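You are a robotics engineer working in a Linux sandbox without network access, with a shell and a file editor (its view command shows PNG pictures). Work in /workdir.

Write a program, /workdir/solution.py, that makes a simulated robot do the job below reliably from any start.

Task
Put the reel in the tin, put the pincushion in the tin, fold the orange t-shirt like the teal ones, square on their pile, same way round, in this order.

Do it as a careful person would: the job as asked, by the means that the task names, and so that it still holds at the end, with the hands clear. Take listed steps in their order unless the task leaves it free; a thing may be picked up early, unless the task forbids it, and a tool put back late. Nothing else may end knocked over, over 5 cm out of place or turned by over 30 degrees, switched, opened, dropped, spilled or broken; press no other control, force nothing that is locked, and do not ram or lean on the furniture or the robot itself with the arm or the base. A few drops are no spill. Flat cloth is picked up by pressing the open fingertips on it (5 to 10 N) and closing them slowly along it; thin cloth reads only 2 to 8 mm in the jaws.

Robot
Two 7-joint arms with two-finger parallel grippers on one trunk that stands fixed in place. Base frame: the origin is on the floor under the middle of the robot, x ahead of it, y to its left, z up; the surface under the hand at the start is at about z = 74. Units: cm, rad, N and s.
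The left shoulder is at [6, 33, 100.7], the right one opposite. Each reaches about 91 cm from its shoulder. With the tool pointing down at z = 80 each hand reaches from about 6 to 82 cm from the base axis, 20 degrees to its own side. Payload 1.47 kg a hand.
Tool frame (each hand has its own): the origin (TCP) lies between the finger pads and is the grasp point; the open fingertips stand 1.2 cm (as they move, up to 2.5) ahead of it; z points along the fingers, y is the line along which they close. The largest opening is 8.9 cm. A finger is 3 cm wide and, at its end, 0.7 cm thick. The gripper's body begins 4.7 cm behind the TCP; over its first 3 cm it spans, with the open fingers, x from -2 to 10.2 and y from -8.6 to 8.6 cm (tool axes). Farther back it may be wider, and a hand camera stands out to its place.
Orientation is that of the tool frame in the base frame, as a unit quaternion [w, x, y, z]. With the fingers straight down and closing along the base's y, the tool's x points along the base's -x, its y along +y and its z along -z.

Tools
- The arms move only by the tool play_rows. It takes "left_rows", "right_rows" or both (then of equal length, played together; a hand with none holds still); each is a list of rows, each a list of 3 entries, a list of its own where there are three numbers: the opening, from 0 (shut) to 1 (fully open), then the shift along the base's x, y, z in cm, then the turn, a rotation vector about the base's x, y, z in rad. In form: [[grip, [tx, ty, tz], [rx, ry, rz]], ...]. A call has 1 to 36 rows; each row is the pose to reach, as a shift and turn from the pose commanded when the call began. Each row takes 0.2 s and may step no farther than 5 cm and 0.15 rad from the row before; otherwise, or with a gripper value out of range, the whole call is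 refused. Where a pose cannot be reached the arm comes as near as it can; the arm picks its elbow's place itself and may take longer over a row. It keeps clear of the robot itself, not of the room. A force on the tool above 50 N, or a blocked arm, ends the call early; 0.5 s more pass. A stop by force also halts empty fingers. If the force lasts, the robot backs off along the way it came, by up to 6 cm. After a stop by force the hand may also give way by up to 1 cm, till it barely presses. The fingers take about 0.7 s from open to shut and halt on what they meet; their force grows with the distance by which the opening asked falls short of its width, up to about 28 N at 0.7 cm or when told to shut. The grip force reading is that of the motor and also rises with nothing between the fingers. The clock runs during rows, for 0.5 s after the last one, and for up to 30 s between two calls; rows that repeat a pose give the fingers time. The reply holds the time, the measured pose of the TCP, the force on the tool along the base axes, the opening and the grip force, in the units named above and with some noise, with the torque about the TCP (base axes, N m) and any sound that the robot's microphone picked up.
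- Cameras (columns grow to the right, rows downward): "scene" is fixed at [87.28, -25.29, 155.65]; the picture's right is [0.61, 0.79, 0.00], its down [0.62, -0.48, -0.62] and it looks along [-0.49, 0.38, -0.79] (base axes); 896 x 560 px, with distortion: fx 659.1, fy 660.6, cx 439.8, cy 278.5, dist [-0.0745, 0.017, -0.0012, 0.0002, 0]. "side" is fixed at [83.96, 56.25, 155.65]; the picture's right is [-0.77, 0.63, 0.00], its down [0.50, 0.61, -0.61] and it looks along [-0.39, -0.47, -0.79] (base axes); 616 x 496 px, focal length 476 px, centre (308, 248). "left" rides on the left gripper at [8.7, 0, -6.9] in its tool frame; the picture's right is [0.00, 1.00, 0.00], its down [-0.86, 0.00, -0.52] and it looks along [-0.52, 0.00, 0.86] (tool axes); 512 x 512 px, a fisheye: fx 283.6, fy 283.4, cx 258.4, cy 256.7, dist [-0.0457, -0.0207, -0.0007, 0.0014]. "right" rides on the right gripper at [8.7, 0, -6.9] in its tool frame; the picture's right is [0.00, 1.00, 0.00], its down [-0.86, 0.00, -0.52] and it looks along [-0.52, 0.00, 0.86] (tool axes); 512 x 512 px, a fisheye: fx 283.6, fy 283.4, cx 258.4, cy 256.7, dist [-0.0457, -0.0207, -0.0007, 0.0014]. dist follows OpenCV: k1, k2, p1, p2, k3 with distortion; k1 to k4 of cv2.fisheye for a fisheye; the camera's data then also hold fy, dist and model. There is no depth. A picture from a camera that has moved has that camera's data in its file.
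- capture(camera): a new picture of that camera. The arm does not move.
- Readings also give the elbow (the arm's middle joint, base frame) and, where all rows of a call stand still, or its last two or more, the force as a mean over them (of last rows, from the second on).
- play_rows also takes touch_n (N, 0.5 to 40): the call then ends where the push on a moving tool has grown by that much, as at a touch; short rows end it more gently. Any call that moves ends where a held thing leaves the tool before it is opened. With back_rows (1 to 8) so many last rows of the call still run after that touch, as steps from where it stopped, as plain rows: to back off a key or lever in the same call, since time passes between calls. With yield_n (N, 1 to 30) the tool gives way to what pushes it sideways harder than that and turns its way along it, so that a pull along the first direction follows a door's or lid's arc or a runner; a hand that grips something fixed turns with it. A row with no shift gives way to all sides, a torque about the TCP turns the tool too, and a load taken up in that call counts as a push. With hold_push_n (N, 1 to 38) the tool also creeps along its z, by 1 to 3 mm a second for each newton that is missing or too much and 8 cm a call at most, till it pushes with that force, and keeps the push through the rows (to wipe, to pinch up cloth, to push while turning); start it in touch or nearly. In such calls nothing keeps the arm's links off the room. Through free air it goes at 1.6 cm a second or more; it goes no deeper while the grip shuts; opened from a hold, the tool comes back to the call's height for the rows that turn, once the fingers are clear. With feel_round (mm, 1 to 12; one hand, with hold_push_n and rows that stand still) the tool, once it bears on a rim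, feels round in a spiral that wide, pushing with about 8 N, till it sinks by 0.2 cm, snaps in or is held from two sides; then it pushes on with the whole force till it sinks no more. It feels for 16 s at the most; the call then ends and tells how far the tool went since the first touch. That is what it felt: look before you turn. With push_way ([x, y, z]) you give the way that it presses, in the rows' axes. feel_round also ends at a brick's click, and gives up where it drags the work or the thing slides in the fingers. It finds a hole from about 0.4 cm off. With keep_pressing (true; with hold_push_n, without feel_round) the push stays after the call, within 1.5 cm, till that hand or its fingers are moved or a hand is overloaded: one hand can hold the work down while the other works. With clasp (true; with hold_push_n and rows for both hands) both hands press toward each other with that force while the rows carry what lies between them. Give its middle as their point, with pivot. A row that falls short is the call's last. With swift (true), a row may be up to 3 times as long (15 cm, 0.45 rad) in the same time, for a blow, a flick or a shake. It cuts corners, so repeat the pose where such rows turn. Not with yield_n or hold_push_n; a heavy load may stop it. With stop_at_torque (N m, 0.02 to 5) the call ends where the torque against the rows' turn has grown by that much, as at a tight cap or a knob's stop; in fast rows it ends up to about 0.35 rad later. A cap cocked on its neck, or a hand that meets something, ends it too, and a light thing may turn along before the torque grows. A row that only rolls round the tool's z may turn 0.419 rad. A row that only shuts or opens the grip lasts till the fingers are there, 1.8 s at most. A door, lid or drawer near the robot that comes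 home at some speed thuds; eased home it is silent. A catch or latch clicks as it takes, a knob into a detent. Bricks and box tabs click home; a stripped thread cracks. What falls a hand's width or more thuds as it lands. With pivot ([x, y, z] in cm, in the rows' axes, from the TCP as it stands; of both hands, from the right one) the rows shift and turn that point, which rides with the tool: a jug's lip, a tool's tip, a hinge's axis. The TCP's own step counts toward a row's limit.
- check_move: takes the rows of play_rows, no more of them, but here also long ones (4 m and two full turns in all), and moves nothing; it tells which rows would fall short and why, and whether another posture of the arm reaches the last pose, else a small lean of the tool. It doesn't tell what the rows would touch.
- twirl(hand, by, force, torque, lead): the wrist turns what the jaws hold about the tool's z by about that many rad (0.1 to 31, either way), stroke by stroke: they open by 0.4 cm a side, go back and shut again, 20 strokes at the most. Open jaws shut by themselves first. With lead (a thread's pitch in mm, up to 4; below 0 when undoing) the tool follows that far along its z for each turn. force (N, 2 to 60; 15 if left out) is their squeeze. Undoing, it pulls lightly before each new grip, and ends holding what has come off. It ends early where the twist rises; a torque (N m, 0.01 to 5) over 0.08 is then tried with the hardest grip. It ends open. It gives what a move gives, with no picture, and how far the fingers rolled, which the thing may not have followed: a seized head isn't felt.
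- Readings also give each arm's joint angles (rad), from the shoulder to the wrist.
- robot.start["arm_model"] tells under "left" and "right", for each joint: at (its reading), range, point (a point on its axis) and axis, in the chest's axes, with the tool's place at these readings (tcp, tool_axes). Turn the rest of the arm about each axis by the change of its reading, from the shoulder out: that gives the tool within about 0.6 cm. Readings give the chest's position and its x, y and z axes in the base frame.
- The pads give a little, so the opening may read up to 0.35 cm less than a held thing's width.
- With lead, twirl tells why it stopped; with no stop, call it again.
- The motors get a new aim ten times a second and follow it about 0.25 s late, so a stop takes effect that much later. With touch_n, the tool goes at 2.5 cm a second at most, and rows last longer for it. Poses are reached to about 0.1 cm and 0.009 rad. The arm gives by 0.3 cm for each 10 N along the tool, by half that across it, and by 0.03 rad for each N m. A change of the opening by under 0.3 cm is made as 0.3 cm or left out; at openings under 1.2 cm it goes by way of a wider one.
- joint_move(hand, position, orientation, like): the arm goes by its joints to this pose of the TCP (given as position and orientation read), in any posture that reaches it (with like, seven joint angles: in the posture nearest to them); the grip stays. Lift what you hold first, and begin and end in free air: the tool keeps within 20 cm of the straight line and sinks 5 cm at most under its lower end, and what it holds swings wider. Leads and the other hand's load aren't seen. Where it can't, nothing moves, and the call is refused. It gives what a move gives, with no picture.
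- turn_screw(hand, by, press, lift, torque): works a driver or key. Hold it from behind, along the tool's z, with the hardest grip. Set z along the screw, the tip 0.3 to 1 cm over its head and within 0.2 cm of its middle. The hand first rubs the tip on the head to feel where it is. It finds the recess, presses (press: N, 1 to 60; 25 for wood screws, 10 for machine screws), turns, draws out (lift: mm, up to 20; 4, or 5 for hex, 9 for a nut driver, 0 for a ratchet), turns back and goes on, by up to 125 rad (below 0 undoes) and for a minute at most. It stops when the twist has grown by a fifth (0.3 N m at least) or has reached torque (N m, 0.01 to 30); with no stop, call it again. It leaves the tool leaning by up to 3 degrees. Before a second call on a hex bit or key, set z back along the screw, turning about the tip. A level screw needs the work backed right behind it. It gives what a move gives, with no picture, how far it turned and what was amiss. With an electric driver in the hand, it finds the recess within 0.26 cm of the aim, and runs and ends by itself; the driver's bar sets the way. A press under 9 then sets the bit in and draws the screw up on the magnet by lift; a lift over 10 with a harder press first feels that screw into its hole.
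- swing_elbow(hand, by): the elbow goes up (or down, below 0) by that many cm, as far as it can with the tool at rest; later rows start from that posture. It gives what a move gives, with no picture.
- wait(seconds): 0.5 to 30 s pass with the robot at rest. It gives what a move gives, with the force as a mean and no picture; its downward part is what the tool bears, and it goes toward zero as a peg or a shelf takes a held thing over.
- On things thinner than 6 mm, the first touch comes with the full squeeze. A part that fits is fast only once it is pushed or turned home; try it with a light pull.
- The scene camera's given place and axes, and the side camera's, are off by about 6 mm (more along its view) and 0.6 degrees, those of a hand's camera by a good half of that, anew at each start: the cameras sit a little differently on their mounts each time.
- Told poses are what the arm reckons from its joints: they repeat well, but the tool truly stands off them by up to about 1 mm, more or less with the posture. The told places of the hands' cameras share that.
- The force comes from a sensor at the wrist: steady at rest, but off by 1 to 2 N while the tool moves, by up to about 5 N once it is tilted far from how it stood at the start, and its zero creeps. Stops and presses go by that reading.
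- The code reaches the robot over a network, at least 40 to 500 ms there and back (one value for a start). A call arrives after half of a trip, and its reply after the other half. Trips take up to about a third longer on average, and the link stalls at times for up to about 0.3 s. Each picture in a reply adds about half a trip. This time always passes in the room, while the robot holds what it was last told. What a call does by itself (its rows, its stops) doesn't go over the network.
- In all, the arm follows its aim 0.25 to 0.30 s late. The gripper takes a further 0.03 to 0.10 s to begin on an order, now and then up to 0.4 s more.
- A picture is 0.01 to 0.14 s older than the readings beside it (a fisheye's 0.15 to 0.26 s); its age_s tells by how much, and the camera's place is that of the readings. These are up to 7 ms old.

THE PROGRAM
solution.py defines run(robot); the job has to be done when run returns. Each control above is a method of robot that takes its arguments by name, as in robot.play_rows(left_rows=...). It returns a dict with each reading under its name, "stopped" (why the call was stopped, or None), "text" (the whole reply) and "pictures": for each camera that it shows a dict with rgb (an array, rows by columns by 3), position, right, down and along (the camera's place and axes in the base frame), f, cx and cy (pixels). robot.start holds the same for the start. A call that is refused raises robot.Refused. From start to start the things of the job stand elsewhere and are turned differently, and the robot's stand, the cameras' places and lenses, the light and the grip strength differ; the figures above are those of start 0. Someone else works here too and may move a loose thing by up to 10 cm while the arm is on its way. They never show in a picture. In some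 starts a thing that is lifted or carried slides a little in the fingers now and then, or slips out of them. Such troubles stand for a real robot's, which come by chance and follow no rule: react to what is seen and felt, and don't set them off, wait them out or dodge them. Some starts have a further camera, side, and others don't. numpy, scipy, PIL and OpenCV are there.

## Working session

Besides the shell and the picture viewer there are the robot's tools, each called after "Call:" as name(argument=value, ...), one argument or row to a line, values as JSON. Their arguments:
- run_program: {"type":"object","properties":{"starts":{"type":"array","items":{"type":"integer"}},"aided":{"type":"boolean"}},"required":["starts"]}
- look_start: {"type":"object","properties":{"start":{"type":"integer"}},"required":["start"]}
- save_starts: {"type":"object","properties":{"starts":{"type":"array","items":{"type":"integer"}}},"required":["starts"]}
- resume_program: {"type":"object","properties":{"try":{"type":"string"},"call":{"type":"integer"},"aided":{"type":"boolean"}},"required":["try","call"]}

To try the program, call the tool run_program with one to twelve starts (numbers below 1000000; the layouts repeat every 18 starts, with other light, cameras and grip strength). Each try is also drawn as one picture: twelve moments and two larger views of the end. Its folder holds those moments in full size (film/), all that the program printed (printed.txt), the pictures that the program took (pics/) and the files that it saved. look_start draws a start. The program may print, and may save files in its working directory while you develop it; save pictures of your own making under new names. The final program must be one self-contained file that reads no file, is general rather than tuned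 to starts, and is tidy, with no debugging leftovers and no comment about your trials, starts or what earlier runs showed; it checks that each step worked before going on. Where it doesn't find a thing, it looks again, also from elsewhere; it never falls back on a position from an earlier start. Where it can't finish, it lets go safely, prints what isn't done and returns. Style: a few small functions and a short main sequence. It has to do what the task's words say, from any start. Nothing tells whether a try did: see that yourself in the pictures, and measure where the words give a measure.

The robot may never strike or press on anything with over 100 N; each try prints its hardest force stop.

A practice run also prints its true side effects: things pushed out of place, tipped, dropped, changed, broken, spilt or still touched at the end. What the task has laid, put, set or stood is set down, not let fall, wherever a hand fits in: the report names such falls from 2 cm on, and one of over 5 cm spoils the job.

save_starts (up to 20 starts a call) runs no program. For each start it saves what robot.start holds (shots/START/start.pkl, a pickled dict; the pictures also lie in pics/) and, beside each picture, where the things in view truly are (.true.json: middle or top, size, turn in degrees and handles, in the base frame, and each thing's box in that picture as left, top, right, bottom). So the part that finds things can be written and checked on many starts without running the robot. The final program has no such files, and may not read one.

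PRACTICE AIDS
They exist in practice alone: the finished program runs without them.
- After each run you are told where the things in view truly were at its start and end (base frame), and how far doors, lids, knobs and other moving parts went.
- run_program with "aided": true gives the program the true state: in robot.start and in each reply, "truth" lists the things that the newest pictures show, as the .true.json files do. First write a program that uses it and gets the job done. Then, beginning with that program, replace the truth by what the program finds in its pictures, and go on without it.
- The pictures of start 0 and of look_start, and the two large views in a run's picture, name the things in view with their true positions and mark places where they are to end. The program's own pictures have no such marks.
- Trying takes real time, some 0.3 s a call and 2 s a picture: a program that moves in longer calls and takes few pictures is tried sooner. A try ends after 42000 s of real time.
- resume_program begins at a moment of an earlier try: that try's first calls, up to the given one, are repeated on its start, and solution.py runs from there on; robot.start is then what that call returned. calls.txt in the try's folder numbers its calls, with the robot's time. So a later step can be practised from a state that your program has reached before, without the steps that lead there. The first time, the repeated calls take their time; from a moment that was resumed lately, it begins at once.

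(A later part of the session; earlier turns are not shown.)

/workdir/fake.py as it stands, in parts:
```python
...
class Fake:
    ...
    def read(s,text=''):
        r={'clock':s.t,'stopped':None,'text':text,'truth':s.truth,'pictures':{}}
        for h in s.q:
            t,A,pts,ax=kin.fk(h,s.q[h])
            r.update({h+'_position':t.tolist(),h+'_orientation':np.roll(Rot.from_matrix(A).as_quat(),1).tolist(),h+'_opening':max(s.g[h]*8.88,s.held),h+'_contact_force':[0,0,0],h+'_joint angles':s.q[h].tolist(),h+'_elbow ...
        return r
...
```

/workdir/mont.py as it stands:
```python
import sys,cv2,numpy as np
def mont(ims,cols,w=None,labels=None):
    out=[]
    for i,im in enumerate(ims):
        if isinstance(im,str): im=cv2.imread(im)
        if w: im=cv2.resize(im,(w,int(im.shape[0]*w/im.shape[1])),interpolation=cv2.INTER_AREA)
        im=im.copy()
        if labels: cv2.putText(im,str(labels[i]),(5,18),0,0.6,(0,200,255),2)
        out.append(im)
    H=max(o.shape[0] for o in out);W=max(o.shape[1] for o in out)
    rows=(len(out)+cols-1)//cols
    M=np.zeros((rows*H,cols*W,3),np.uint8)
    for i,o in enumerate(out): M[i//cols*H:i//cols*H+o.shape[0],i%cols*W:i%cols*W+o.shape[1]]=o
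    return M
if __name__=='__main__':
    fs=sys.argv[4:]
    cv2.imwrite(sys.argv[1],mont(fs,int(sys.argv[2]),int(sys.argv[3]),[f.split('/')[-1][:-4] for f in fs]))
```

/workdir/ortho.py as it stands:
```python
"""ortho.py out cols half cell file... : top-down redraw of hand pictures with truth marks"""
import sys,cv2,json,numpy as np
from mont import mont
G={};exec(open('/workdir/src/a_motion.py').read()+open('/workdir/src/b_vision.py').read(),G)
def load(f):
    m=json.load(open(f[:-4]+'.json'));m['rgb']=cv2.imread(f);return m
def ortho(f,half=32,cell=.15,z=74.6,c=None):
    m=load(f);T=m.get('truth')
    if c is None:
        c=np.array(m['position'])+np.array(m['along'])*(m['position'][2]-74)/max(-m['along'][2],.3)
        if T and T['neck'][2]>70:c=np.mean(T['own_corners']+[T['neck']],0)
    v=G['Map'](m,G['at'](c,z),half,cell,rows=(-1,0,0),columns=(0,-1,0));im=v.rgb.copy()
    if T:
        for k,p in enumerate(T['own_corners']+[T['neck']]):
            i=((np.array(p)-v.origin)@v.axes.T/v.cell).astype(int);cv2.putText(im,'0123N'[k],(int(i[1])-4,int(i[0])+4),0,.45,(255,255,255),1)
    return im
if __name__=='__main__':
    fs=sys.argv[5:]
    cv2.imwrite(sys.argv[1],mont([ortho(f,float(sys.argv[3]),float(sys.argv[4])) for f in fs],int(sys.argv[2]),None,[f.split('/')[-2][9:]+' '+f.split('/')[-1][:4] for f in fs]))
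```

Call:
run_program(
  starts=[0,1,2,3,5,6,7,8,9,11,15,16],
  aided=true,
)

```text
start 0: the program ran to its end; ended at 298 s after 137 calls; force stops 1, the hardest at 50 N; side effects: none; picture: runs/014_start0/film.png
truly, at the start (base frame, cm): reel middle [50.7, 7.6, 75.5], turned -60.0 degrees; mending tin top [57.6, 35.3, 74.4], turned -57.0 degrees; pincushion middle [48.1, -13.1, 75.6], turned 76.0 degrees; orange t-shirt middle [64.8, -6.5, 76.6], its own corners (two of the hem, then the upper outer ends) [[66.3, -7.7, 74.1], [64.6, -1.2, 74.1], [63.5, 2.9, 74.5], [69.1, -15.4, 74.1]], the middle of its top edge [67.9, 4.5, 74.1], 24% lying open; tin middle [57.6, 35.3, 75.7], turned -57.0 degrees
truly, at the end (base frame, cm): reel middle [55.4, 33.7, 75.9], turned -57.0 degrees; mending tin top [57.7, 35.3, 74.4], turned -57.0 degrees; pincushion middle [60.2, 37.0, 76.0], turned 157.0 degrees; orange t-shirt middle [74.8, -31.8, 78.2], its own corners (two of the hem, then the upper outer ends) [[65.0, -17.6, 74.6], [83.6, -21.3, 74.7], [78.2, -33.2, 80.0], [74.7, -26.4, 76.4]], the middle of its top edge [86.8, -36.2, 78.3], 40% lying open

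start 1: the program ran to its end; ended at 241 s after 130 calls; force stops 0; side effects: none; picture: runs/014_start1/film.png
truly, at the start (base frame, cm): reel middle [49.8, 26.4, 75.5], turned -36.0 degrees; mending tin top [59.5, 43.6, 74.4], turned -48.0 degrees; pincushion middle [53.9, -17.9, 75.6], turned 157.0 degrees; orange t-shirt middle [59.5, 6.0, 76.6], its own corners (two of the hem, then the upper outer ends) [[61.1, 4.9, 74.1], [59.1, 11.3, 74.1], [57.8, 15.3, 74.5], [64.3, -2.7, 74.1]], the middle of its top edge [62.2, 17.2, 74.1], 23% lying open; tin middle [59.5, 43.6, 75.7], turned -48.0 degrees
truly, at the end (base frame, cm): reel middle [57.2, 42.2, 75.9], turned 132.0 degrees; mending tin top [59.5, 43.6, 74.4], turned -48.0 degrees; pincushion middle [61.7, 45.8, 76.0], turned -114.0 degrees; orange t-shirt middle [78.2, -32.0, 79.4], its own corners (two of the hem, then the upper outer ends) [[86.9, -24.2, 75.0], [84.5, -42.3, 78.2], [72.3, -36.4, 80.1], [76.0, -30.9, 78.6]], the middle of its top edge [88.0, -33.1, 79.9], 28% lying open

start 2: the program ran to its end; ended at 347 s after 142 calls; force stops 0; side effects: none; picture: runs/014_start2/film.png
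truly, at the start (base frame, cm): reel middle [61.7, -15.6, 75.5], turned -164.0 degrees; mending tin top [76.4, -19.0, 74.4], turned 63.0 degrees; pincushion middle [43.1, -32.6, 75.6], turned 130.0 degrees; orange t-shirt middle [60.2, -41.2, 76.6], its own corners (two of the hem, then the upper outer ends) [[60.9, -43.0, 74.1], [62.6, -36.5, 74.1], [63.6, -32.4, 74.5], [59.7, -51.1, 74.1]], the middle of its top edge [68.3, -33.1, 74.1], 24% lying open; folded teal t-shirt middle [43.4, -75.6, 77.1], turned -165.0 degrees; tin middle [76.4, -19.0, 75.7], turned 63.0 degrees; folded teal t-shirt middle [43.1, -76.4, 75.0], turned -168.0 degrees
truly, at the end (base frame, cm): reel middle [74.1, -15.8, 75.9], turned 63.0 degrees; mending tin top [76.5, -18.4, 74.4], turned 63.0 degrees; pincushion middle [78.8, -19.9, 76.0], turned 102.0 degrees; orange t-shirt middle [62.5, -26.0, 75.5], its own corners (two of the hem, then the upper outer ends) [[67.8, -12.7, 75.2], [78.3, -26.6, 76.4], [60.6, -31.1, 77.2], [63.3, -26.9, 74.5]], the middle of its top edge [71.7, -24.7, 75.4], 31% lying open
Not done: fold the shirt onto the pile (time).

start 3: the program ran to its end; ended at 296 s after 155 calls; force stops 0; side effects: none; picture: runs/014_start3/film.png
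truly, at the start (base frame, cm): reel middle [61.2, 46.0, 75.5], turned -117.0 degrees; mending tin top [64.0, 59.9, 74.4], turned 62.0 degrees; pincushion middle [48.2, 16.1, 75.6], turned -102.0 degrees; orange t-shirt middle [70.2, 22.0, 76.6], its own corners (two of the hem, then the upper outer ends) [[71.7, 20.8, 74.1], [70.4, 27.4, 74.1], [69.6, 31.5, 74.5], [73.9, 12.9, 74.1]], the middle of its top edge [74.1, 32.9, 74.1], 24% lying open; folded teal t-shirt middle [73.3, -0.4, 77.1], turned -70.0 degrees; folded teal t-shirt middle [74.6, -0.5, 75.0], turned -73.0 degrees; tin middle [64.0, 59.9, 75.7], turned 62.0 degrees
truly, at the end (base frame, cm): reel middle [62.6, 63.1, 75.9], turned 59.0 degrees; mending tin top [64.0, 60.1, 74.4], turned 61.0 degrees; pincushion middle [66.6, 58.6, 76.0], turned -110.0 degrees; orange t-shirt middle [70.3, -0.9, 79.7], its own corners (two of the hem, then the upper outer ends) [[72.5, 13.1, 75.4], [79.5, 2.3, 79.4], [69.4, 0.9, 78.7], [70.1, -1.4, 79.6]], the middle of its top edge [77.9, 2.8, 80.0], 26% lying open

start 5: the program ran to its end; ended at 303 s after 145 calls; force stops 0; side effects: none; picture: runs/014_start5/film.png
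truly, at the start (base frame, cm): reel middle [56.3, 12.7, 75.5], turned 171.0 degrees; mending tin top [69.9, 34.1, 74.4], turned -158.0 degrees; pincushion middle [60.6, -5.0, 75.6], turned 107.0 degrees; orange t-shirt middle [75.4, 12.3, 76.6], its own corners (two of the hem, then the upper outer ends) [[77.3, 12.4, 74.1], [71.9, 16.3, 74.1], [68.4, 18.8, 74.5], [84.4, 8.2, 74.1]], the middle of its top edge [70.8, 22.9, 74.1], 24% lying open
truly, at the end (base frame, cm): reel middle [70.8, 32.0, 75.9], turned -158.0 degrees; mending tin top [69.8, 34.8, 74.4], turned -159.0 degrees; pincushion middle [68.7, 37.4, 76.0], turned 76.0 degrees; orange t-shirt middle [77.8, -16.0, 77.8], its own corners (two of the hem, then the upper outer ends) [[79.9, 0.6, 76.5], [87.4, -6.0, 75.2], [80.9, -19.4, 80.1], [70.8, -11.1, 75.5]], the middle of its top edge [86.9, -21.2, 78.3], 35% lying open

start 6: the program ran to its end; ended at 313 s after 143 calls; force stops 0; side effects: none; picture: runs/014_start6/film.png
truly, at the start (base frame, cm): reel middle [56.4, 30.9, 75.5], turned 159.0 degrees; mending tin top [53.6, 16.2, 74.4], turned -92.0 degrees; pincushion middle [60.6, -36.5, 75.6], turned -68.0 degrees; orange t-shirt middle [68.4, -8.5, 76.6], its own corners (two of the hem, then the upper outer ends) [[70.0, -9.5, 74.1], [67.8, -3.2, 74.1], [66.5, 0.8, 74.5], [73.3, -17.1, 74.1]], the middle of its top edge [70.8, 2.7, 74.1], 24% lying open; tin middle [53.6, 16.2, 75.7], turned -92.0 degrees
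truly, at the end (base frame, cm): reel middle [50.5, 18.2, 75.9], turned 87.0 degrees; mending tin top [53.6, 17.0, 74.4], turned -93.0 degrees; pincushion middle [56.4, 17.3, 76.0], turned -68.0 degrees; orange t-shirt middle [75.1, -37.1, 79.5], its own corners (two of the hem, then the upper outer ends) [[86.6, -27.7, 77.5], [79.4, -39.8, 78.3], [69.7, -37.2, 79.9], [74.5, -40.3, 79.7]], the middle of its top edge [83.4, -41.3, 80.0], 29% lying open

start 7: the program ran to its end; ended at 269 s after 150 calls; force stops 0; side effects: none; picture: runs/014_start7/film.png
truly, at the start (base frame, cm): reel middle [51.0, 28.7, 75.5], turned 43.0 degrees; mending tin top [54.7, 47.5, 74.4], turned -63.0 degrees; pincushion middle [48.4, -28.3, 75.6], turned -25.0 degrees; orange t-shirt middle [62.7, 9.2, 76.6], its own corners (two of the hem, then the upper outer ends) [[64.4, 8.4, 74.1], [61.3, 14.3, 74.1], [59.2, 18.0, 74.5], [68.9, 1.5, 74.1]], the middle of its top edge [63.2, 20.7, 74.1], 24% lying open; tin middle [54.7, 47.5, 75.7], turned -63.0 degrees; folded teal t-shirt middle [69.1, -16.2, 77.1], turned -110.0 degrees; folded teal t-shirt middle [69.6, -16.9, 75.0], turned -113.0 degrees
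truly, at the end (base frame, cm): reel middle [52.9, 47.0, 75.9], turned 116.0 degrees; mending tin top [55.0, 47.8, 74.4], turned -63.0 degrees; pincushion middle [57.7, 49.4, 76.0], turned 58.0 degrees; orange t-shirt middle [69.2, -10.4, 78.3], its own corners (two of the hem, then the upper outer ends) [[69.9, 8.4, 74.2], [82.2, -10.9, 74.2], [70.9, -17.1, 78.3], [69.7, -1.8, 75.4]], the middle of its top edge [74.1, -20.9, 78.3], 37% lying open

start 8: the program ran to its end; ended at 169 s after 96 calls; force stops 0; side effects: order tee on the floor; picture: runs/014_start8/film.png
truly, at the start (base frame, cm): reel middle [61.9, 41.8, 75.5], turned -68.0 degrees; mending tin top [60.4, 58.0, 74.4], turned 94.0 degrees; pincushion middle [57.5, 9.3, 75.6], turned 101.0 degrees; orange t-shirt middle [78.4, 22.1, 76.6], its own corners (two of the hem, then the upper outer ends) [[80.3, 22.2, 74.1], [74.9, 26.2, 74.1], [71.5, 28.7, 74.5], [87.3, 17.8, 74.1]], the middle of its top edge [73.9, 32.7, 74.1], 24% lying open; folded teal t-shirt middle [76.4, -2.6, 77.1], turned -56.0 degrees; tin middle [60.4, 58.0, 75.7], turned 94.0 degrees; folded teal t-shirt middle [77.6, -3.0, 75.0], turned -58.0 degrees
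truly, at the end (base frame, cm): reel middle [57.8, 57.2, 75.9], turned -86.0 degrees; mending tin top [60.5, 58.7, 74.4], turned 94.0 degrees; pincushion middle [63.4, 59.0, 76.0], turned 129.0 degrees; orange t-shirt middle [46.0, 32.1, 1.7], its own corners (two of the hem, then the upper outer ends) [[46.7, 46.9, 2.7], [47.4, 22.6, 4.4], [51.3, 10.0, 0.5], [51.0, 51.9, 0.1]], the middle of its top edge [47.1, 29.1, 0.1], 30% lying open
Not done: fold the shirt onto the pile (the shirt is not where it was laid).

start 9: the program ran to its end; ended at 333 s after 146 calls; force stops 0; side effects: none; picture: runs/014_start9/film.png
truly, at the start (base frame, cm): reel middle [56.4, 5.2, 75.5], turned -156.0 degrees; mending tin top [76.8, 24.8, 74.4], turned -76.0 degrees; pincushion middle [50.7, -24.4, 75.6], turned -67.0 degrees; orange t-shirt middle [69.3, -17.7, 76.6], its own corners (two of the hem, then the upper outer ends) [[71.1, -18.0, 74.1], [66.8, -12.9, 74.1], [64.0, -9.7, 74.5], [77.1, -23.8, 74.1]], the middle of its top edge [67.3, -6.3, 74.1], 24% lying open; folded teal t-shirt middle [64.1, -42.3, 77.1], turned -66.0 degrees; folded teal t-shirt middle [65.4, -42.7, 75.0], turned -68.0 degrees
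truly, at the end (base frame, cm): reel middle [73.9, 24.2, 75.9], turned 103.0 degrees; mending tin top [76.8, 24.8, 74.4], turned -76.0 degrees; pincushion middle [79.9, 25.4, 76.0], turned 0.0 degrees; orange t-shirt middle [71.6, -4.4, 74.9], its own corners (two of the hem, then the upper outer ends) [[82.1, 11.3, 74.3], [82.4, -19.4, 75.2], [71.5, -1.2, 75.5], [68.4, -3.7, 74.5]], the middle of its top edge [82.4, -6.3, 74.7], 41% lying open
Not done: fold the shirt onto the pile (time).

start 11: the program ran to its end; ended at 351 s after 165 calls; force stops 0; side effects: none; picture: runs/014_start11/film.png
truly, at the start (base frame, cm): reel middle [60.6, -30.7, 75.5], turned 53.0 degrees; mending tin top [71.3, -22.1, 74.4], turned 60.0 degrees; pincushion middle [30.5, -47.6, 75.6], turned -128.0 degrees; orange t-shirt middle [55.5, -46.8, 76.6], its own corners (two of the hem, then the upper outer ends) [[56.1, -48.5, 74.1], [58.3, -42.2, 74.1], [59.7, -38.2, 74.5], [54.1, -56.5, 74.1]], the middle of its top edge [64.3, -39.4, 74.1], 24% lying open; folded teal t-shirt middle [37.5, -73.2, 77.1], turned -143.0 degrees; tin middle [71.3, -22.1, 75.7], turned 60.0 degrees; folded teal t-shirt middle [37.1, -74.8, 75.0], turned -146.0 degrees
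truly, at the end (base frame, cm): reel middle [67.5, -21.6, 75.9], turned -115.0 degrees; mending tin top [71.5, -21.5, 74.4], turned 59.0 degrees; pincushion middle [74.5, -23.1, 76.0], turned -129.0 degrees; orange t-shirt middle [35.4, -72.0, 79.1], its own corners (two of the hem, then the upper outer ends) [[54.1, -74.1, 74.2], [33.5, -86.5, 77.0], [28.2, -72.4, 81.0], [33.7, -71.7, 80.1]], the middle of its top edge [38.6, -80.0, 78.9], 35% lying open

start 15: the program ran to its end; ended at 321 s after 144 calls; force stops 0; side effects: none; picture: runs/014_start15/film.png
truly, at the start (base frame, cm): reel middle [53.4, 16.7, 75.5], turned 144.0 degrees; mending tin top [75.9, 35.5, 74.4], turned -151.0 degrees; pincushion middle [66.6, -7.8, 75.6], turned 86.0 degrees; orange t-shirt middle [76.3, 7.3, 76.6], its own corners (two of the hem, then the upper outer ends) [[78.0, 6.4, 74.1], [75.4, 12.6, 74.1], [73.7, 16.5, 74.5], [81.8, -0.9, 74.1]], the middle of its top edge [77.9, 18.7, 74.1], 24% lying open; folded teal t-shirt middle [66.5, -26.9, 77.1], turned -56.0 degrees; folded teal t-shirt middle [67.6, -27.3, 75.0], turned -59.0 degrees
truly, at the end (base frame, cm): reel middle [75.4, 38.8, 75.9], turned -150.0 degrees; mending tin top [76.6, 35.9, 74.4], turned -151.0 degrees; pincushion middle [78.2, 33.7, 76.0], turned 60.0 degrees; orange t-shirt middle [62.6, -23.4, 78.4], its own corners (two of the hem, then the upper outer ends) [[57.9, -7.9, 74.6], [68.6, -11.9, 75.2], [64.5, -27.0, 79.8], [60.1, -19.5, 77.9]], the middle of its top edge [73.7, -26.1, 78.3], 36% lying open

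start 16: the program ran to its end; ended at 342 s after 171 calls; force stops 0; side effects: none; picture: runs/014_start16/film.png
truly, at the start (base frame, cm): reel middle [55.1, 12.6, 75.5], turned -108.0 degrees; mending tin top [65.4, 29.3, 74.4], turned -125.0 degrees; pincushion middle [56.0, -23.0, 75.6], turned 177.0 degrees; orange t-shirt middle [70.6, -17.8, 76.6], its own corners (two of the hem, then the upper outer ends) [[72.5, -18.0, 74.1], [67.7, -13.3, 74.1], [64.7, -10.3, 74.5], [78.9, -23.2, 74.1]], the middle of its top edge [67.7, -6.6, 74.1], 24% lying open; tin middle [65.4, 29.3, 75.7], turned -125.0 degrees
truly, at the end (base frame, cm): reel middle [63.0, 30.6, 75.9], turned -125.0 degrees; mending tin top [65.5, 29.3, 74.4], turned -125.0 degrees; pincushion middle [67.6, 27.5, 76.0], turned -178.0 degrees; orange t-shirt middle [61.6, -8.6, 74.7], its own corners (two of the hem, then the upper outer ends) [[38.2, -15.2, 68.8], [48.7, 7.9, 74.2], [81.4, 5.6, 74.9], [59.5, -13.9, 74.4]], the middle of its top edge [78.3, -16.5, 74.2], 71% lying open
Not done: fold the shirt onto the pile (time).
```

```bash
cd /workdir; for s in 0 1 3 5; do echo "== $s"; grep '^M' runs/014_start$s/log.txt | cut -c3-210; done
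```

```text
== 0
var A
lanes t90 (s-1.2 d40.0 a180) (s-1.2 d40.0 a180)
flap ('left', 1) [70.0,-15.4,75.0] o 0.52 S3 [69.7,-14.8,74.4]
tip [56.5,11.1,91.3] S2,h1 [[57.1,11.0,90.4],[62.2,7.2,89.9]]
other True 0.44 0.24
hem t141 31.8
grip True [0.28, 0.32]
flat t166 True (s-1.4 d39.6 a-179) [[1.3,-14.4],[1.1,15.5],[34.6,24.7],[35.0,-21.8],[41.7,0.4]] z76.3
grip True [0.24]
side [34.0,-24.3]
grip True [0.36]
side [32.5,25.3]
strip t194 (s-4.5 d38.7 a175) [9.3,10.3,7.3,9.2,10.5] [11.6,11.5,10.9,10.1,10.2] L [40.9,40.0,42.0]
slide (s-3.0 d20.8 a175) (s-3.2 d29.8 a-180)
strip t208 (s-3.2 d46.9 a-179) [10.2,10.1,7.4,9.2,10.7] [11.8,11.8,11.0,10.2,10.3] L [43.6,42.9,43.7]
grip False [3.2, 3.24]
strip t227 (s-3.2 d46.7 a-180) [10.1,10.0,7.3,9.3,11.1] [11.9,11.8,11.3,10.3,10.1] L [43.3,43.2,43.3]
grip True [0.4, 0.36]
bundle t249 (s-2.3 d34.2 a-2) [20.9,21.9] [10.0,10.9,12.0] [10.0,11.2,12.3] [[8.1,7.9],[7.6,-12.7],[-8.4,0.9],[-0.3,-2.7],[7.7,-2.7]] z78.4
run_up (s-12.9 d20.1 a33) (s-37.1 d36.1 a33) [('[-0.2,-0.3]', 0), ('[0.6,-1.3]', -3)]
slide (s-2.3 d34.2 a-2) (s-12.9 d20.1 a33)
bundle t269 (s-13.1 d20.0 a32) [21.3,22.0] [10.1,11.1,12.1] [10.0,11.1,12.3] [[8.1,8.1],[7.6,-12.6],[-8.4,1.1],[-0.4,-2.4],[7.7,-2.5]] z78.3
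run_up (s-13.1 d20.0 a34) (s-37.2 d36.2 a34) [('[-0.3,-0.2]', 0), ('[0.5,-1.2]', -3)]
grip True [0.36]
pile t291 [1.3,5.8] -29.6 [22.5,26.7] [('[-0.3,-0.2]', 0), ('[0.5,-1.2]', -3)] [[-0.3,23.1],[13.0,9.6],[1.8,2.8],[2.8,10.3],[7.3,-4.6]] z81.8
== 1
var B
lanes t75 (s-0.6 d40.0 a180) (s-0.6 d40.0 a180)
flap ('left', 1) [65.1,-2.5,75.0] o 0.59 S3 [65.0,-1.9,74.4]
tip [55.3,10.3,91.0] S2,h1 [[55.0,10.6,90.2],[64.4,8.5,89.7]]
other True 0.48 0.31
hem t119 31.4
grip True [0.31, 0.25]
flat t140 True (s0.3 d39.6 a-178) [[0.8,-15.0],[1.1,14.6],[36.6,20.5],[34.6,-23.8],[41.3,0.1]] z76.3
grip True [0.28]
side [28.5,-23.0]
grip True [0.36]
side [30.5,21.4]
strip t171 (s-3.5 d37.2 a171) [12.2,10.8,7.7,10.0,11.2] [12.6,12.1,11.0,10.0,9.8] L [38.6,38.3,39.7]
slide (s-0.8 d19.4 a171) (s-1.1 d29.7 a-180)
strip t186 (s-1.6 d46.9 a-180) [12.2,10.7,7.8,10.2,11.9] [12.8,12.7,11.4,10.2,9.9] L [42.3,41.6,42.1]
grip True [0.36, 0.28]
bundle t207 (s-0.9 d35.8 a-7) [20.8,23.1] [10.3,11.4,12.3] [10.1,12.2,13.0] [[8.9,9.1],[8.0,-12.8],[-10.4,-3.7],[-4.3,1.2],[6.7,-1.4]] z78.7
run_up (s-8.5 d22.2 a26) (s-34.5 d35.0 a26) [('[-0.1,0.3]', 0), ('[0.8,-0.6]', -3)]
slide (s-0.9 d35.8 a-7) (s-8.5 d22.2 a26)
bundle t222 (s-8.9 d22.2 a25) [21.3,22.9] [10.3,11.4,12.1] [10.4,12.1,12.8] [[9.2,9.1],[8.4,-12.3],[-10.1,-3.6],[-4.2,1.5],[7.0,-1.2]] z78.6
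run_up (s-8.4 d22.6 a26) (s-34.5 d35.3 a26) [('[-0.4,0.4]', 0), ('[0.4,-0.5]', -3)]
grip True [0.28]
pile t236 [3.1,0.2] -17.5 [18.5,22.2] [('[-0.4,-1.3]', -3), ('[0.5,-1.3]', -4)] [[12.8,4.3],[2.6,-10.8],[-5.7,-0.0],[0.1,3.2],[9.8,-4.1]] z83.2
== 3
var D
lanes t71 (s30.4 d40.0 a180) (s30.4 d40.0 a180)
tin slid
flap ('left', 1) [74.4,12.3,75.0] o 0.61 S3 [74.2,13.4,74.3]
tip [57.9,7.9,88.7] S2,h1 [[57.4,9.1,89.5],[68.8,12.6,90.1]]
other True 0.53 0.34
hem t136 30.6
grip True [0.34, 0.23]
flat t163 True (s30.7 d33.6 a-180) [[1.0,-15.4],[0.6,14.5],[34.6,22.8],[34.9,-22.2],[34.2,-0.1]] z76.1
slide (s30.7 d29.6 a-180) (s30.7 d37.0 a-180)
grip True [0.3]
side [28.5,-21.8]
grip True [0.23]
side [29.0,22.8]
strip t198 (s30.8 d39.6 a-178) [9.4,9.4,9.1,8.9,9.2] [8.9,8.4,8.2,8.3,8.7] L [41.7,39.6,40.4]
slide (s30.2 d21.6 a-178) (s23.0 d29.9 a-180)
strip t210 (s24.2 d47.3 a-179) [9.7,10.1,9.8,9.2,8.8] [8.7,8.1,7.7,8.3,9.1] L [41.9,41.1,42.0]
grip True [0.53, 0.49]
bundle t234 (s23.3 d23.8 a7) [21.2,18.7] [9.0,9.4,9.9] [9.0,9.6,9.7] [[8.1,11.2],[9.9,-6.9],[-2.9,2.5],[-2.5,1.4],[6.7,1.5]] z78.0
run_up (s25.9 d21.8 a17) (s-1.8 d30.5 a17) [('[0.5,-0.0]', 1), ('[1.7,-0.6]', -1)]
slide (s23.3 d23.8 a7) (s25.9 d21.8 a17)
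bundle t257 (s26.3 d21.4 a15) [21.5,19.0] [9.2,9.8,10.0] [9.4,9.7,9.6] [[8.1,10.8],[10.3,-7.4],[-2.6,1.8],[-2.1,0.8],[7.0,1.2]] z77.9
run_up (s25.9 d21.5 a18) (s-1.7 d30.5 a18) [('[0.5,-0.1]', 0), ('[1.7,-0.6]', -2)]
grip True [0.34]
pile t274 [-1.4,1.0] 11.0 [19.2,19.0] [('[0.5,-0.1]', 0), ('[1.7,-0.6]', -2)] [[4.1,12.9],[7.2,0.4],[-2.8,2.4],[-2.9,-0.0],[5.9,1.4]] z82.2
tin slid
== 5
var C
lanes t87 (s9.3 d40.0 a180) (s9.3 d40.0 a180)
tin slid
flap ('left', 1) [84.6,8.4,75.0] o 0.45 S3 [84.1,8.6,74.1]
tip [56.0,11.2,92.7] S2,h1 [[55.6,11.1,92.7],[62.5,7.3,92.5]]
other True 0.4 0.28
hem t144 31.3
grip True [0.35, 0.33]
flat t169 True (s9.4 d39.6 a-180) [[0.7,-15.4],[0.4,14.4],[33.0,24.2],[33.6,-22.4],[41.4,0.3]] z76.2
grip True [0.35]
side [26.0,-21.4]
grip True [0.28]
side [28.0,22.2]
strip t200 (s7.9 d38.7 a177) [11.0,10.2,9.3,10.1,10.7] [11.1,11.1,10.4,10.0,10.4] L [41.0,39.8,40.7]
slide (s9.0 d20.7 a177) (s5.4 d29.6 a180)
strip t213 (s5.2 d47.0 a179) [10.6,10.0,9.7,10.3,10.7] [11.2,11.0,10.4,9.7,10.4] L [43.1,41.6,42.2]
grip True [0.4, 0.25]
bundle t237 (s5.1 d27.3 a-2) [22.1,21.5] [10.6,11.0,10.8] [10.1,11.0,10.8] [[9.7,5.1],[11.1,-8.2],[-7.8,1.1],[-5.3,8.1],[7.4,-0.6]] z78.5
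run_up (s6.8 d28.7 a11) (s-21.7 d34.3 a11) [('[0.1,0.5]', -1), ('[1.5,0.3]', -4)]
slide (s5.1 d27.3 a-2) (s6.8 d28.7 a11)
bundle t262 (s6.4 d28.9 a9) [22.1,21.5] [10.5,11.0,10.9] [9.8,11.0,10.9] [[9.3,5.3],[10.6,-7.9],[-8.1,1.5],[-5.7,8.6],[6.8,-0.1]] z78.4
run_up (s7.0 d28.9 a10) (s-21.5 d34.2 a10) [('[0.1,0.3]', 0), ('[1.5,0.1]', -3)]
grip True [0.25]
pile t281 [-0.3,5.0] 33.8 [20.6,25.0] [('[0.4,-1.3]', 7), ('[1.5,-0.3]', -1)] [[3.0,21.9],[9.1,14.0],[0.3,2.1],[-8.1,12.1],[5.9,-0.8]] z81.5
tin slid
```

```bash
cd /workdir && for s in 6 7 15 11 2; do echo "== $s"; grep '^M' runs/014_start$s/log.txt | grep -vE "run_up|lanes|tin slid" | cut -c3-190; done
```

```text
== 6
var D
flap ('left', 1) [73.8,-16.5,75.0] o 0.49 S3 [74.0,-16.5,74.4]
tip [52.0,9.6,92.3] S2,h1 [[52.5,10.9,92.2],[60.7,6.7,92.3]]
other True 0.46 0.46
hem t161 31.3
grip True [0.23, 0.27]
flat t187 True (s-3.9 d39.6 a-178) [[0.7,-14.1],[1.4,15.0],[31.1,22.1],[32.5,-19.8],[42.0,0.4]] z77.1
grip True [0.27]
side [29.0,-22.2]
grip True [0.46]
side [30.0,21.6]
strip t220 (s-7.2 d37.2 a173) [10.5,9.8,6.8,8.8,10.0] [11.5,11.5,10.4,8.9,8.7] L [39.6,39.4,41.1]
slide (s-5.1 d19.4 a173) (s-4.4 d29.6 a-180)
strip t234 (s-5.4 d47.0 a177) [10.8,9.7,7.1,9.2,10.5] [11.9,11.8,10.3,8.7,8.4] L [41.9,41.6,41.6]
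grip True [0.42, 0.46]
bundle t257 (s-3.9 d32.5 a-4) [21.5,21.8] [9.9,11.0,11.7] [10.0,10.5,11.6] [[9.2,8.6],[9.9,-10.8],[-7.8,-1.0],[-3.3,-3.6],[6.2,-4.2]] z78.9
slide (s-3.9 d32.5 a-4) (s-7.6 d41.9 a-13)
bundle t271 (s-7.3 d41.8 a-12) [21.6,21.7] [9.9,11.1,11.7] [9.8,10.4,11.8] [[9.2,8.5],[10.0,-10.9],[-7.6,-1.0],[-3.2,-3.5],[6.2,-4.3]] z79.0
grip True [0.68]
pile t292 [-1.8,-0.6] 10.2 [20.1,21.3] [('[0.3,-1.0]', 0), ('[1.3,-2.1]', -3)] [[6.3,9.4],[1.5,-3.9],[-8.5,-3.2],[-3.2,-5.3],[5.7,-4.6]] z82.3
== 7
var F
flap ('left', 1) [69.9,1.8,75.0] o 0.53 S3 [69.5,2.0,74.6]
tip [56.2,8.4,89.2] S2,h1 [[56.3,10.4,88.9],[67.5,11.2,88.9]]
other True 0.48 0.36
hem t130 31.3
grip True [0.45, 0.28]
flat t155 True (s16.6 d39.5 a180) [[1.1,-15.1],[1.5,15.1],[34.7,24.4],[31.7,-16.6],[41.7,0.6]] z76.2
grip True [0.31]
side [29.0,-21.7]
grip True [0.31]
side [28.5,22.7]
strip t178 (s15.2 d38.6 a174) [8.8,11.0,8.0,9.8,11.4] [9.6,10.9,9.0,9.6,10.7] L [40.0,38.9,40.4]
slide (s17.1 d20.7 a174) (s14.3 d29.6 a-180)
strip t190 (s13.9 d47.0 a179) [8.8,10.7,8.3,10.0,11.7] [10.0,11.1,9.0,9.6,10.7] L [43.1,42.4,42.5]
grip True [0.36, 0.39]
bundle t214 (s15.3 d28.5 a-1) [19.9,21.9] [9.7,10.0,11.2] [10.1,10.5,11.8] [[5.7,12.6],[5.5,-12.9],[-6.8,-8.0],[-0.9,4.7],[7.1,-3.4]] z79.2
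slide (s15.3 d28.5 a-1) (s10.5 d36.8 a-20)
bundle t234 (s10.7 d36.4 a-20) [20.0,21.9] [9.8,10.0,11.2] [10.0,10.8,12.2] [[5.5,12.8],[6.1,-12.8],[-6.3,-7.9],[-0.7,4.6],[7.5,-3.2]] z79.2
grip True [0.36]
pile t252 [-0.6,5.5] -9.4 [19.3,27.6] [('[-0.0,-0.1]', 1), ('[0.7,-0.7]', -2)] [[-8.0,23.2],[10.3,9.5],[2.0,-0.3],[-4.6,13.6],[6.3,-2.8]] z82.0
== 15
var A
flap ('left', 1) [82.8,-1.0,75.0] o 0.47 S3 [81.7,-0.7,74.1]
tip [53.5,9.5,91.8] S2,h1 [[53.5,11.3,90.5],[63.7,7.1,91.8]]
other True 0.43 0.37
hem t158 31.5
grip True [0.25, 0.25]
flat t183 True (s6.6 d39.9 a-179) [[1.2,-15.6],[1.9,13.9],[34.8,24.6],[30.7,-18.4],[41.9,0.4]] z76.3
grip True [0.28]
side [30.5,-22.9]
grip True [0.31]
side [32.5,25.6]
strip t218 (s3.3 d37.8 a171) [11.4,9.9,8.5,9.9,11.2] [11.1,11.0,10.6,10.1,10.7] L [39.7,38.9,40.5]
slide (s6.3 d20.1 a171) (s1.7 d29.7 a180)
strip t232 (s1.7 d46.9 a180) [11.2,9.7,9.2,10.2,11.3] [11.8,11.3,10.7,10.0,10.7] L [43.2,42.4,42.7]
grip True [0.28, 0.31]
bundle t256 (s2.9 d31.9 a-6) [21.8,22.7] [10.7,11.4,11.7] [10.9,11.5,12.1] [[8.9,7.3],[8.8,-10.1],[-9.7,-1.6],[-2.6,1.5],[6.6,-2.4]] z78.0
slide (s2.9 d31.9 a-6) (s-0.7 d8.2 a4)
bundle t282 (s-0.6 d8.8 a3) [21.6,22.3] [10.5,11.5,11.7] [10.3,11.3,11.9] [[8.1,7.3],[8.3,-10.0],[-10.2,-1.7],[-3.1,1.5],[5.9,-2.5]] z78.0
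grip True [0.71]
pile t299 [0.0,4.2] 27.3 [20.3,26.3] [('[-0.8,0.1]', 1), ('[-0.1,-0.8]', -2)] [[2.3,20.8],[9.1,11.6],[-2.5,1.1],[-2.1,9.8],[5.7,-3.1]] z81.7
== 11
var C
flap ('right', -1) [54.7,-56.5,75.0] o 0.65 S3 [54.8,-56.3,74.1]
flap ('left', -1) [43.7,-34.4,75.0] o 0.53 S3 [43.9,-34.7,74.2]
tip [63.1,9.0,89.1] S2,h1 [[62.7,8.7,89.1],[69.4,15.4,89.1]]
other True 0.53 0.28
hem t187 30.7
grip True [0.35, 0.35]
flat t216 True (s41.4 d26.5 a-90) [[1.0,-13.4],[1.1,14.3],[32.5,16.0],[35.4,-14.6],[42.4,-1.6]] z78.2
grip True [0.4]
side [31.5,-18.9]
grip True [0.4]
side [27.0,19.3]
strip t245 (s39.3 d26.7 a-88) [12.2,10.8,9.3,9.8,10.4] [12.1,11.7,9.9,10.0,10.0] L [39.8,40.1,40.5]
slide (s21.3 d27.2 a-88) (s20.9 d14.7 a-90)
strip t259 (s39.3 d15.9 a-84) [10.8,10.5,7.1,10.0,10.6] [11.7,12.0,11.5,10.3,8.9] L [39.6,39.7,39.8]
grip True [0.35, 0.28]
bundle t286 (s30.6 d15.6 a95) [21.2,24.0] [11.2,12.1,12.5] [11.4,12.2,12.7] [[10.1,11.7],[9.7,-10.8],[-6.8,-5.9],[-3.9,-1.7],[5.1,-1.6]] z79.1
slide (s30.6 d15.6 a95) (s3.1 d35.7 a-9)
bundle t308 (s3.6 d35.7 a-8) [21.7,23.9] [11.2,12.2,12.6] [11.2,12.0,12.6] [[10.3,11.1],[10.0,-11.4],[-6.8,-6.4],[-3.8,-2.3],[5.7,-2.3]] z79.0
grip True [0.55]
hook draw_onto_pile Failed('time')
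pile t328 [0.1,-0.5] -2.5 [20.4,23.2] [('[0.1,-1.0]', 4), ('[1.1,-1.8]', -2)] [[10.7,12.4],[8.2,-11.5],[-6.2,-7.3],[-3.5,-2.5],[6.1,-3.5]] z82.6
== 2
var B
flap ('right', -1) [59.3,-50.9,75.0] o 0.72 S3 [59.1,-50.9,74.2]
flap ('left', -1) [46.4,-31.0,75.0] o 0.51 S3 [47.5,-31.5,74.1]
tip [64.4,10.1,87.2] S2,h1 [[64.6,9.8,87.2],[69.1,16.1,87.9]]
other True 0.51 0.29
hem t210 30.8
grip True [0.4, 0.4]
flat t242 True (s40.3 d25.6 a-91) [[0.9,-13.3],[0.3,15.2],[33.1,18.9],[34.8,-15.7],[39.6,0.5]] z77.5
grip True [0.32]
side [34.0,-19.7]
grip True [0.48]
side [28.5,20.4]
strip t271 (s38.2 d25.2 a-90) [12.2,10.9,8.6,10.1,10.5] [12.0,11.8,11.5,10.4,9.8] L [40.2,39.2,39.8]
slide (s20.2 d25.2 a-90) (s20.2 d13.2 a-90)
strip t287 (s38.0 d14.6 a-86) [11.2,10.0,6.2,11.0,10.0] [11.9,12.5,12.0,10.3,9.0] L [37.9,39.0,38.8]
grip True [0.32, 0.45]
bundle t315 (s29.1 d13.9 a91) [21.3,23.4] [11.5,11.8,12.0] [10.3,12.4,12.3] [[10.2,8.3],[10.4,-11.2],[-6.6,-4.0],[-2.0,-2.3],[7.1,-5.4]] z80.6
```

```bash
cd /workdir && for s in 8 9 16; do echo "== $s"; grep '^M' runs/014_start$s/log.txt | grep -vE "run_up|lanes|tin slid" | cut -c3-190; done; tail -n 3 runs/014_start*/log.txt | grep -oE "t=[0-9.]+ r=[0-9]+" | sort -t= -k3 -n | tail -3
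cat > st2.py <<'EOF'
"""st2.py out run cols half cell pattern starts... : ortho hand pictures whose caller matches, one row per start"""
import sys,glob,json,cv2,re
from ortho import *
out,run,cols,half,cell,pat=sys.argv[1:7];cols=int(cols)
ims=[];labs=[]
for s in sys.argv[7:]:
    fs=[f for f in sorted(glob.glob(f'runs/{run}_start{s}/c*_*t.png')) if re.search(pat,' '.join(json.load(open(f[:-4]+'.json'))['who']))][-cols:]
    row=[]
    for f in fs:
        m=load(f);T=m.get('truth');z=74.8;c=None
        if T: c=np.array(T['centre']);z=79.3 if 'check_pile' in str(m['who']) else 75.2 if 'bundle' in str(m['who']) else 74.8
        row.append(ortho(f,float(half),float(cell),z,c))
    labs+=[s+' '+f.split('/')[-1][:4] for f in fs]+['']*(cols-len(fs))
    ims+=row+[np.zeros((10,10,3),np.uint8)]*(cols-len(fs))
cv2.imwrite(out,mont(ims,cols*int(__import__('os').environ.get('K',1)),None,labs))
EOF
python3 - <<'EOF'
s=open('/workdir/ortho.py').read()
s=s.replace("if T and T['neck'][2]>70:c=np.mean(T['own_corners']+[T['neck']],0)","if T and T['neck'][2]>70:c=np.array(T['centre'])")
open('/workdir/ortho.py','w').write(s)
EOF
python3 st2.py view/m.png 014 7 28 .19 "look_at_shirt" 0 1 3 5 6
```

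```text
== 8
var F
flap ('left', 1) [88.2,18.3,75.0] o 0.44 S3 [87.3,18.7,74.1]
tip [56.1,11.2,91.9] S2,h1 [[56.0,11.3,91.4],[64.2,8.9,91.4]]
other True 0.4 0.24
hem t126 31.2
grip True [0.44, 0.2]
== 9
var G
flap ('right', -1) [78.0,-23.2,75.0] o 0.8 S3 [77.6,-22.7,74.4]
flap ('left', 1) [52.3,-6.3,75.0] o 0.77 S3 [51.8,-6.4,74.6]
tip [61.0,8.1,91.1] S2,h1 [[61.6,7.2,90.8],[68.8,15.3,91.2]]
other True 0.73 0.28
hem t186 31.1
grip True [0.28, 0.38]
flat t212 True (s-6.9 d39.7 a-179) [[1.1,-13.4],[1.4,15.0],[34.4,24.7],[33.6,-21.0],[42.3,0.4]] z76.3
grip True [0.38]
side [2.5,-15.6]
grip False [3.18]
side [32.5,-23.3]
grip True [0.49]
side [2.5,14.8]
grip True [0.28]
side [32.0,25.1]
strip t266 (s-8.5 d40.6 a169) [10.7,11.8,12.9,14.7,15.8] [10.1,11.5,12.1,16.7,16.0] L [41.5,43.2,41.4]
grip True [0.45]
side [29.5,-22.3]
strip t287 (s-7.2 d40.9 a180) [10.7,10.9,10.5,10.4,10.2] [10.1,11.5,11.3,10.2,9.8] L [43.6,42.2,42.8]
slide (s-7.1 d22.9 a180) (s-5.2 d29.9 a180)
strip t300 (s-4.7 d46.6 a-178) [12.6,12.1,10.4,10.0,9.9] [12.0,12.9,12.1,10.6,10.1] L [43.4,42.2,42.8]
grip True [0.45, 0.45]
== 16
var G
flap ('right', -1) [79.4,-23.0,75.0] o 0.61 S3 [79.1,-22.5,74.2]
flap ('left', 1) [52.5,-4.0,75.0] o 0.67 S3 [51.6,-4.3,74.2]
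tip None S2,h1 [[63.0,6.8,96.5],[64.2,14.4,95.4]]
tip None S2,h1 [[62.7,6.8,96.5],[64.1,14.4,95.4]]
tip None S2,h1 [[62.8,6.8,96.5],[64.1,14.4,95.4]]
tip None S2,h1 [[62.8,6.8,96.5],[64.1,14.4,95.4]]
other False 0.63 8.88
flap ('left', 1) [54.9,-12.0,75.0] o 0.84 S3 [50.2,-14.5,76.3]
tip [58.0,11.8,97.8] S2,h1 [[67.2,16.1,96.2],[60.1,17.4,119.2]]
other True 0.76 0.32
hem t212 22.3
grip True [0.27, 0.44]
flat t235 False (s-10.5 d36.8 a163) [[15.6,-7.9],[12.0,-13.3],[17.3,10.0],[13.2,6.9],[6.4,13.0]] z79.4
hem t235 25.3
grip True [0.44, 0.48]
flat t258 False (s-7.6 d37.6 a175) [[16.5,-10.3],[10.8,-14.2],[28.6,7.1],[14.6,7.9],[8.3,12.8]] z79.5
hem t258 None
flap ('left', 1) [75.3,6.4,75.0] o 0.48 S3 [64.6,-14.1,76.6]
tip [58.6,6.5,92.0] S2,h1 [[64.4,17.2,94.6],[58.0,17.1,125.7]]
other True 0.32 0.4
hem t311 23.5
grip True [0.23, 0.36]
t=351.2 r=4735
t=339.4 r=5961
t=342.3 r=5968
```

View /workdir/view/m.png

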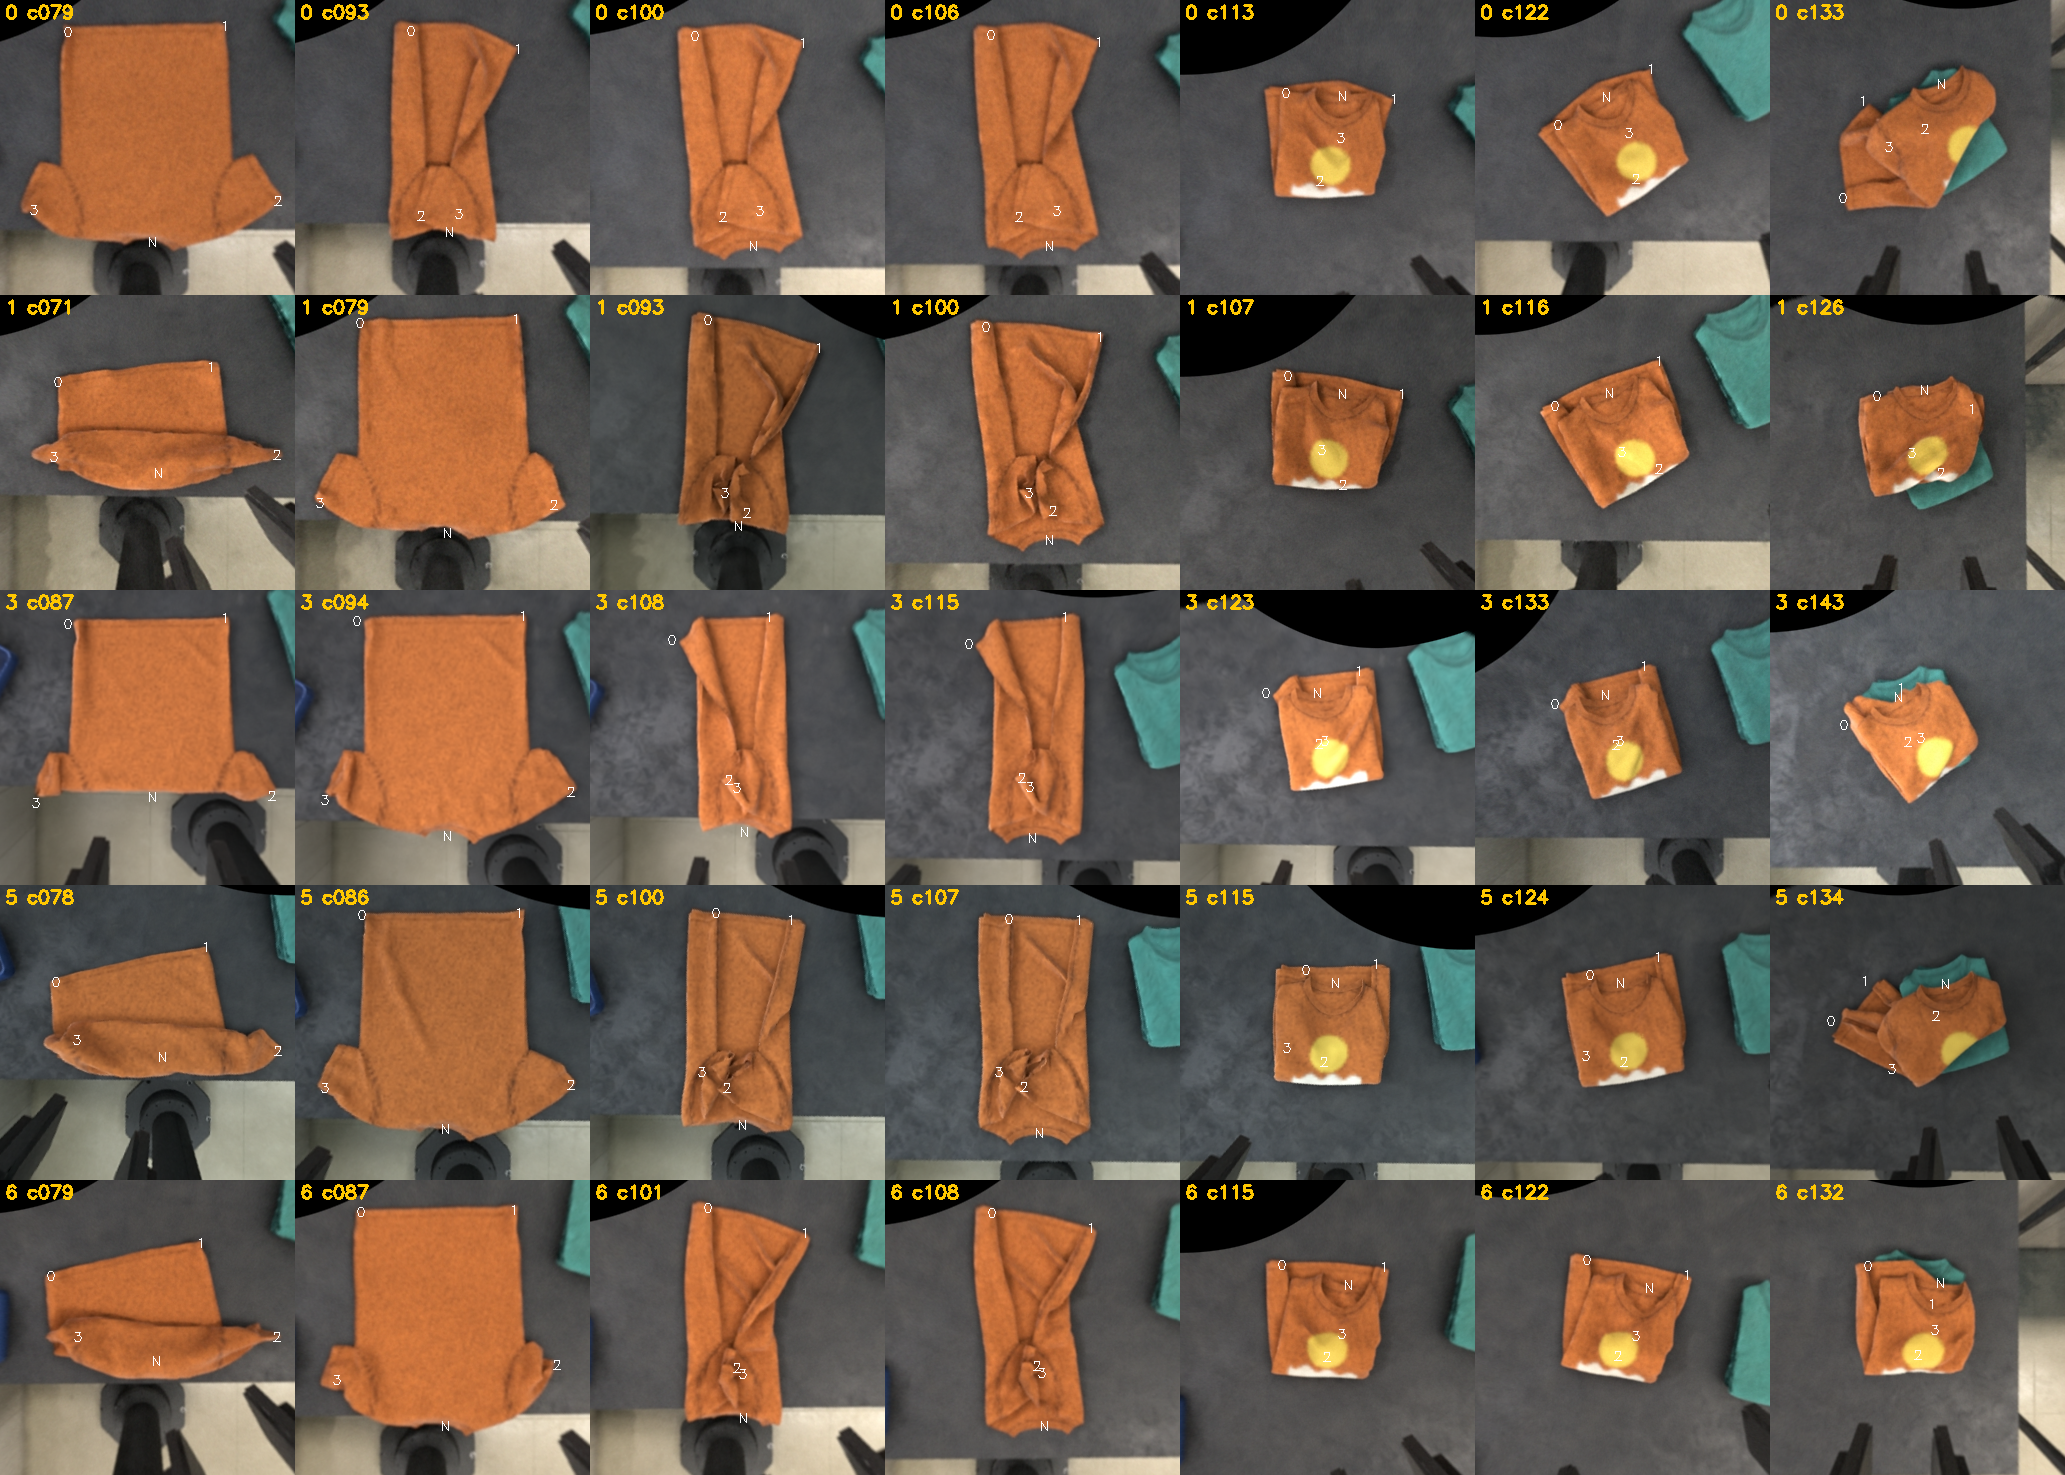

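```bash
cd /workdir; python3 st2.py view/m.png 014 7 28 .19 "look_at_shirt" 7 15 9 11 2
```

```text
(no output)
```

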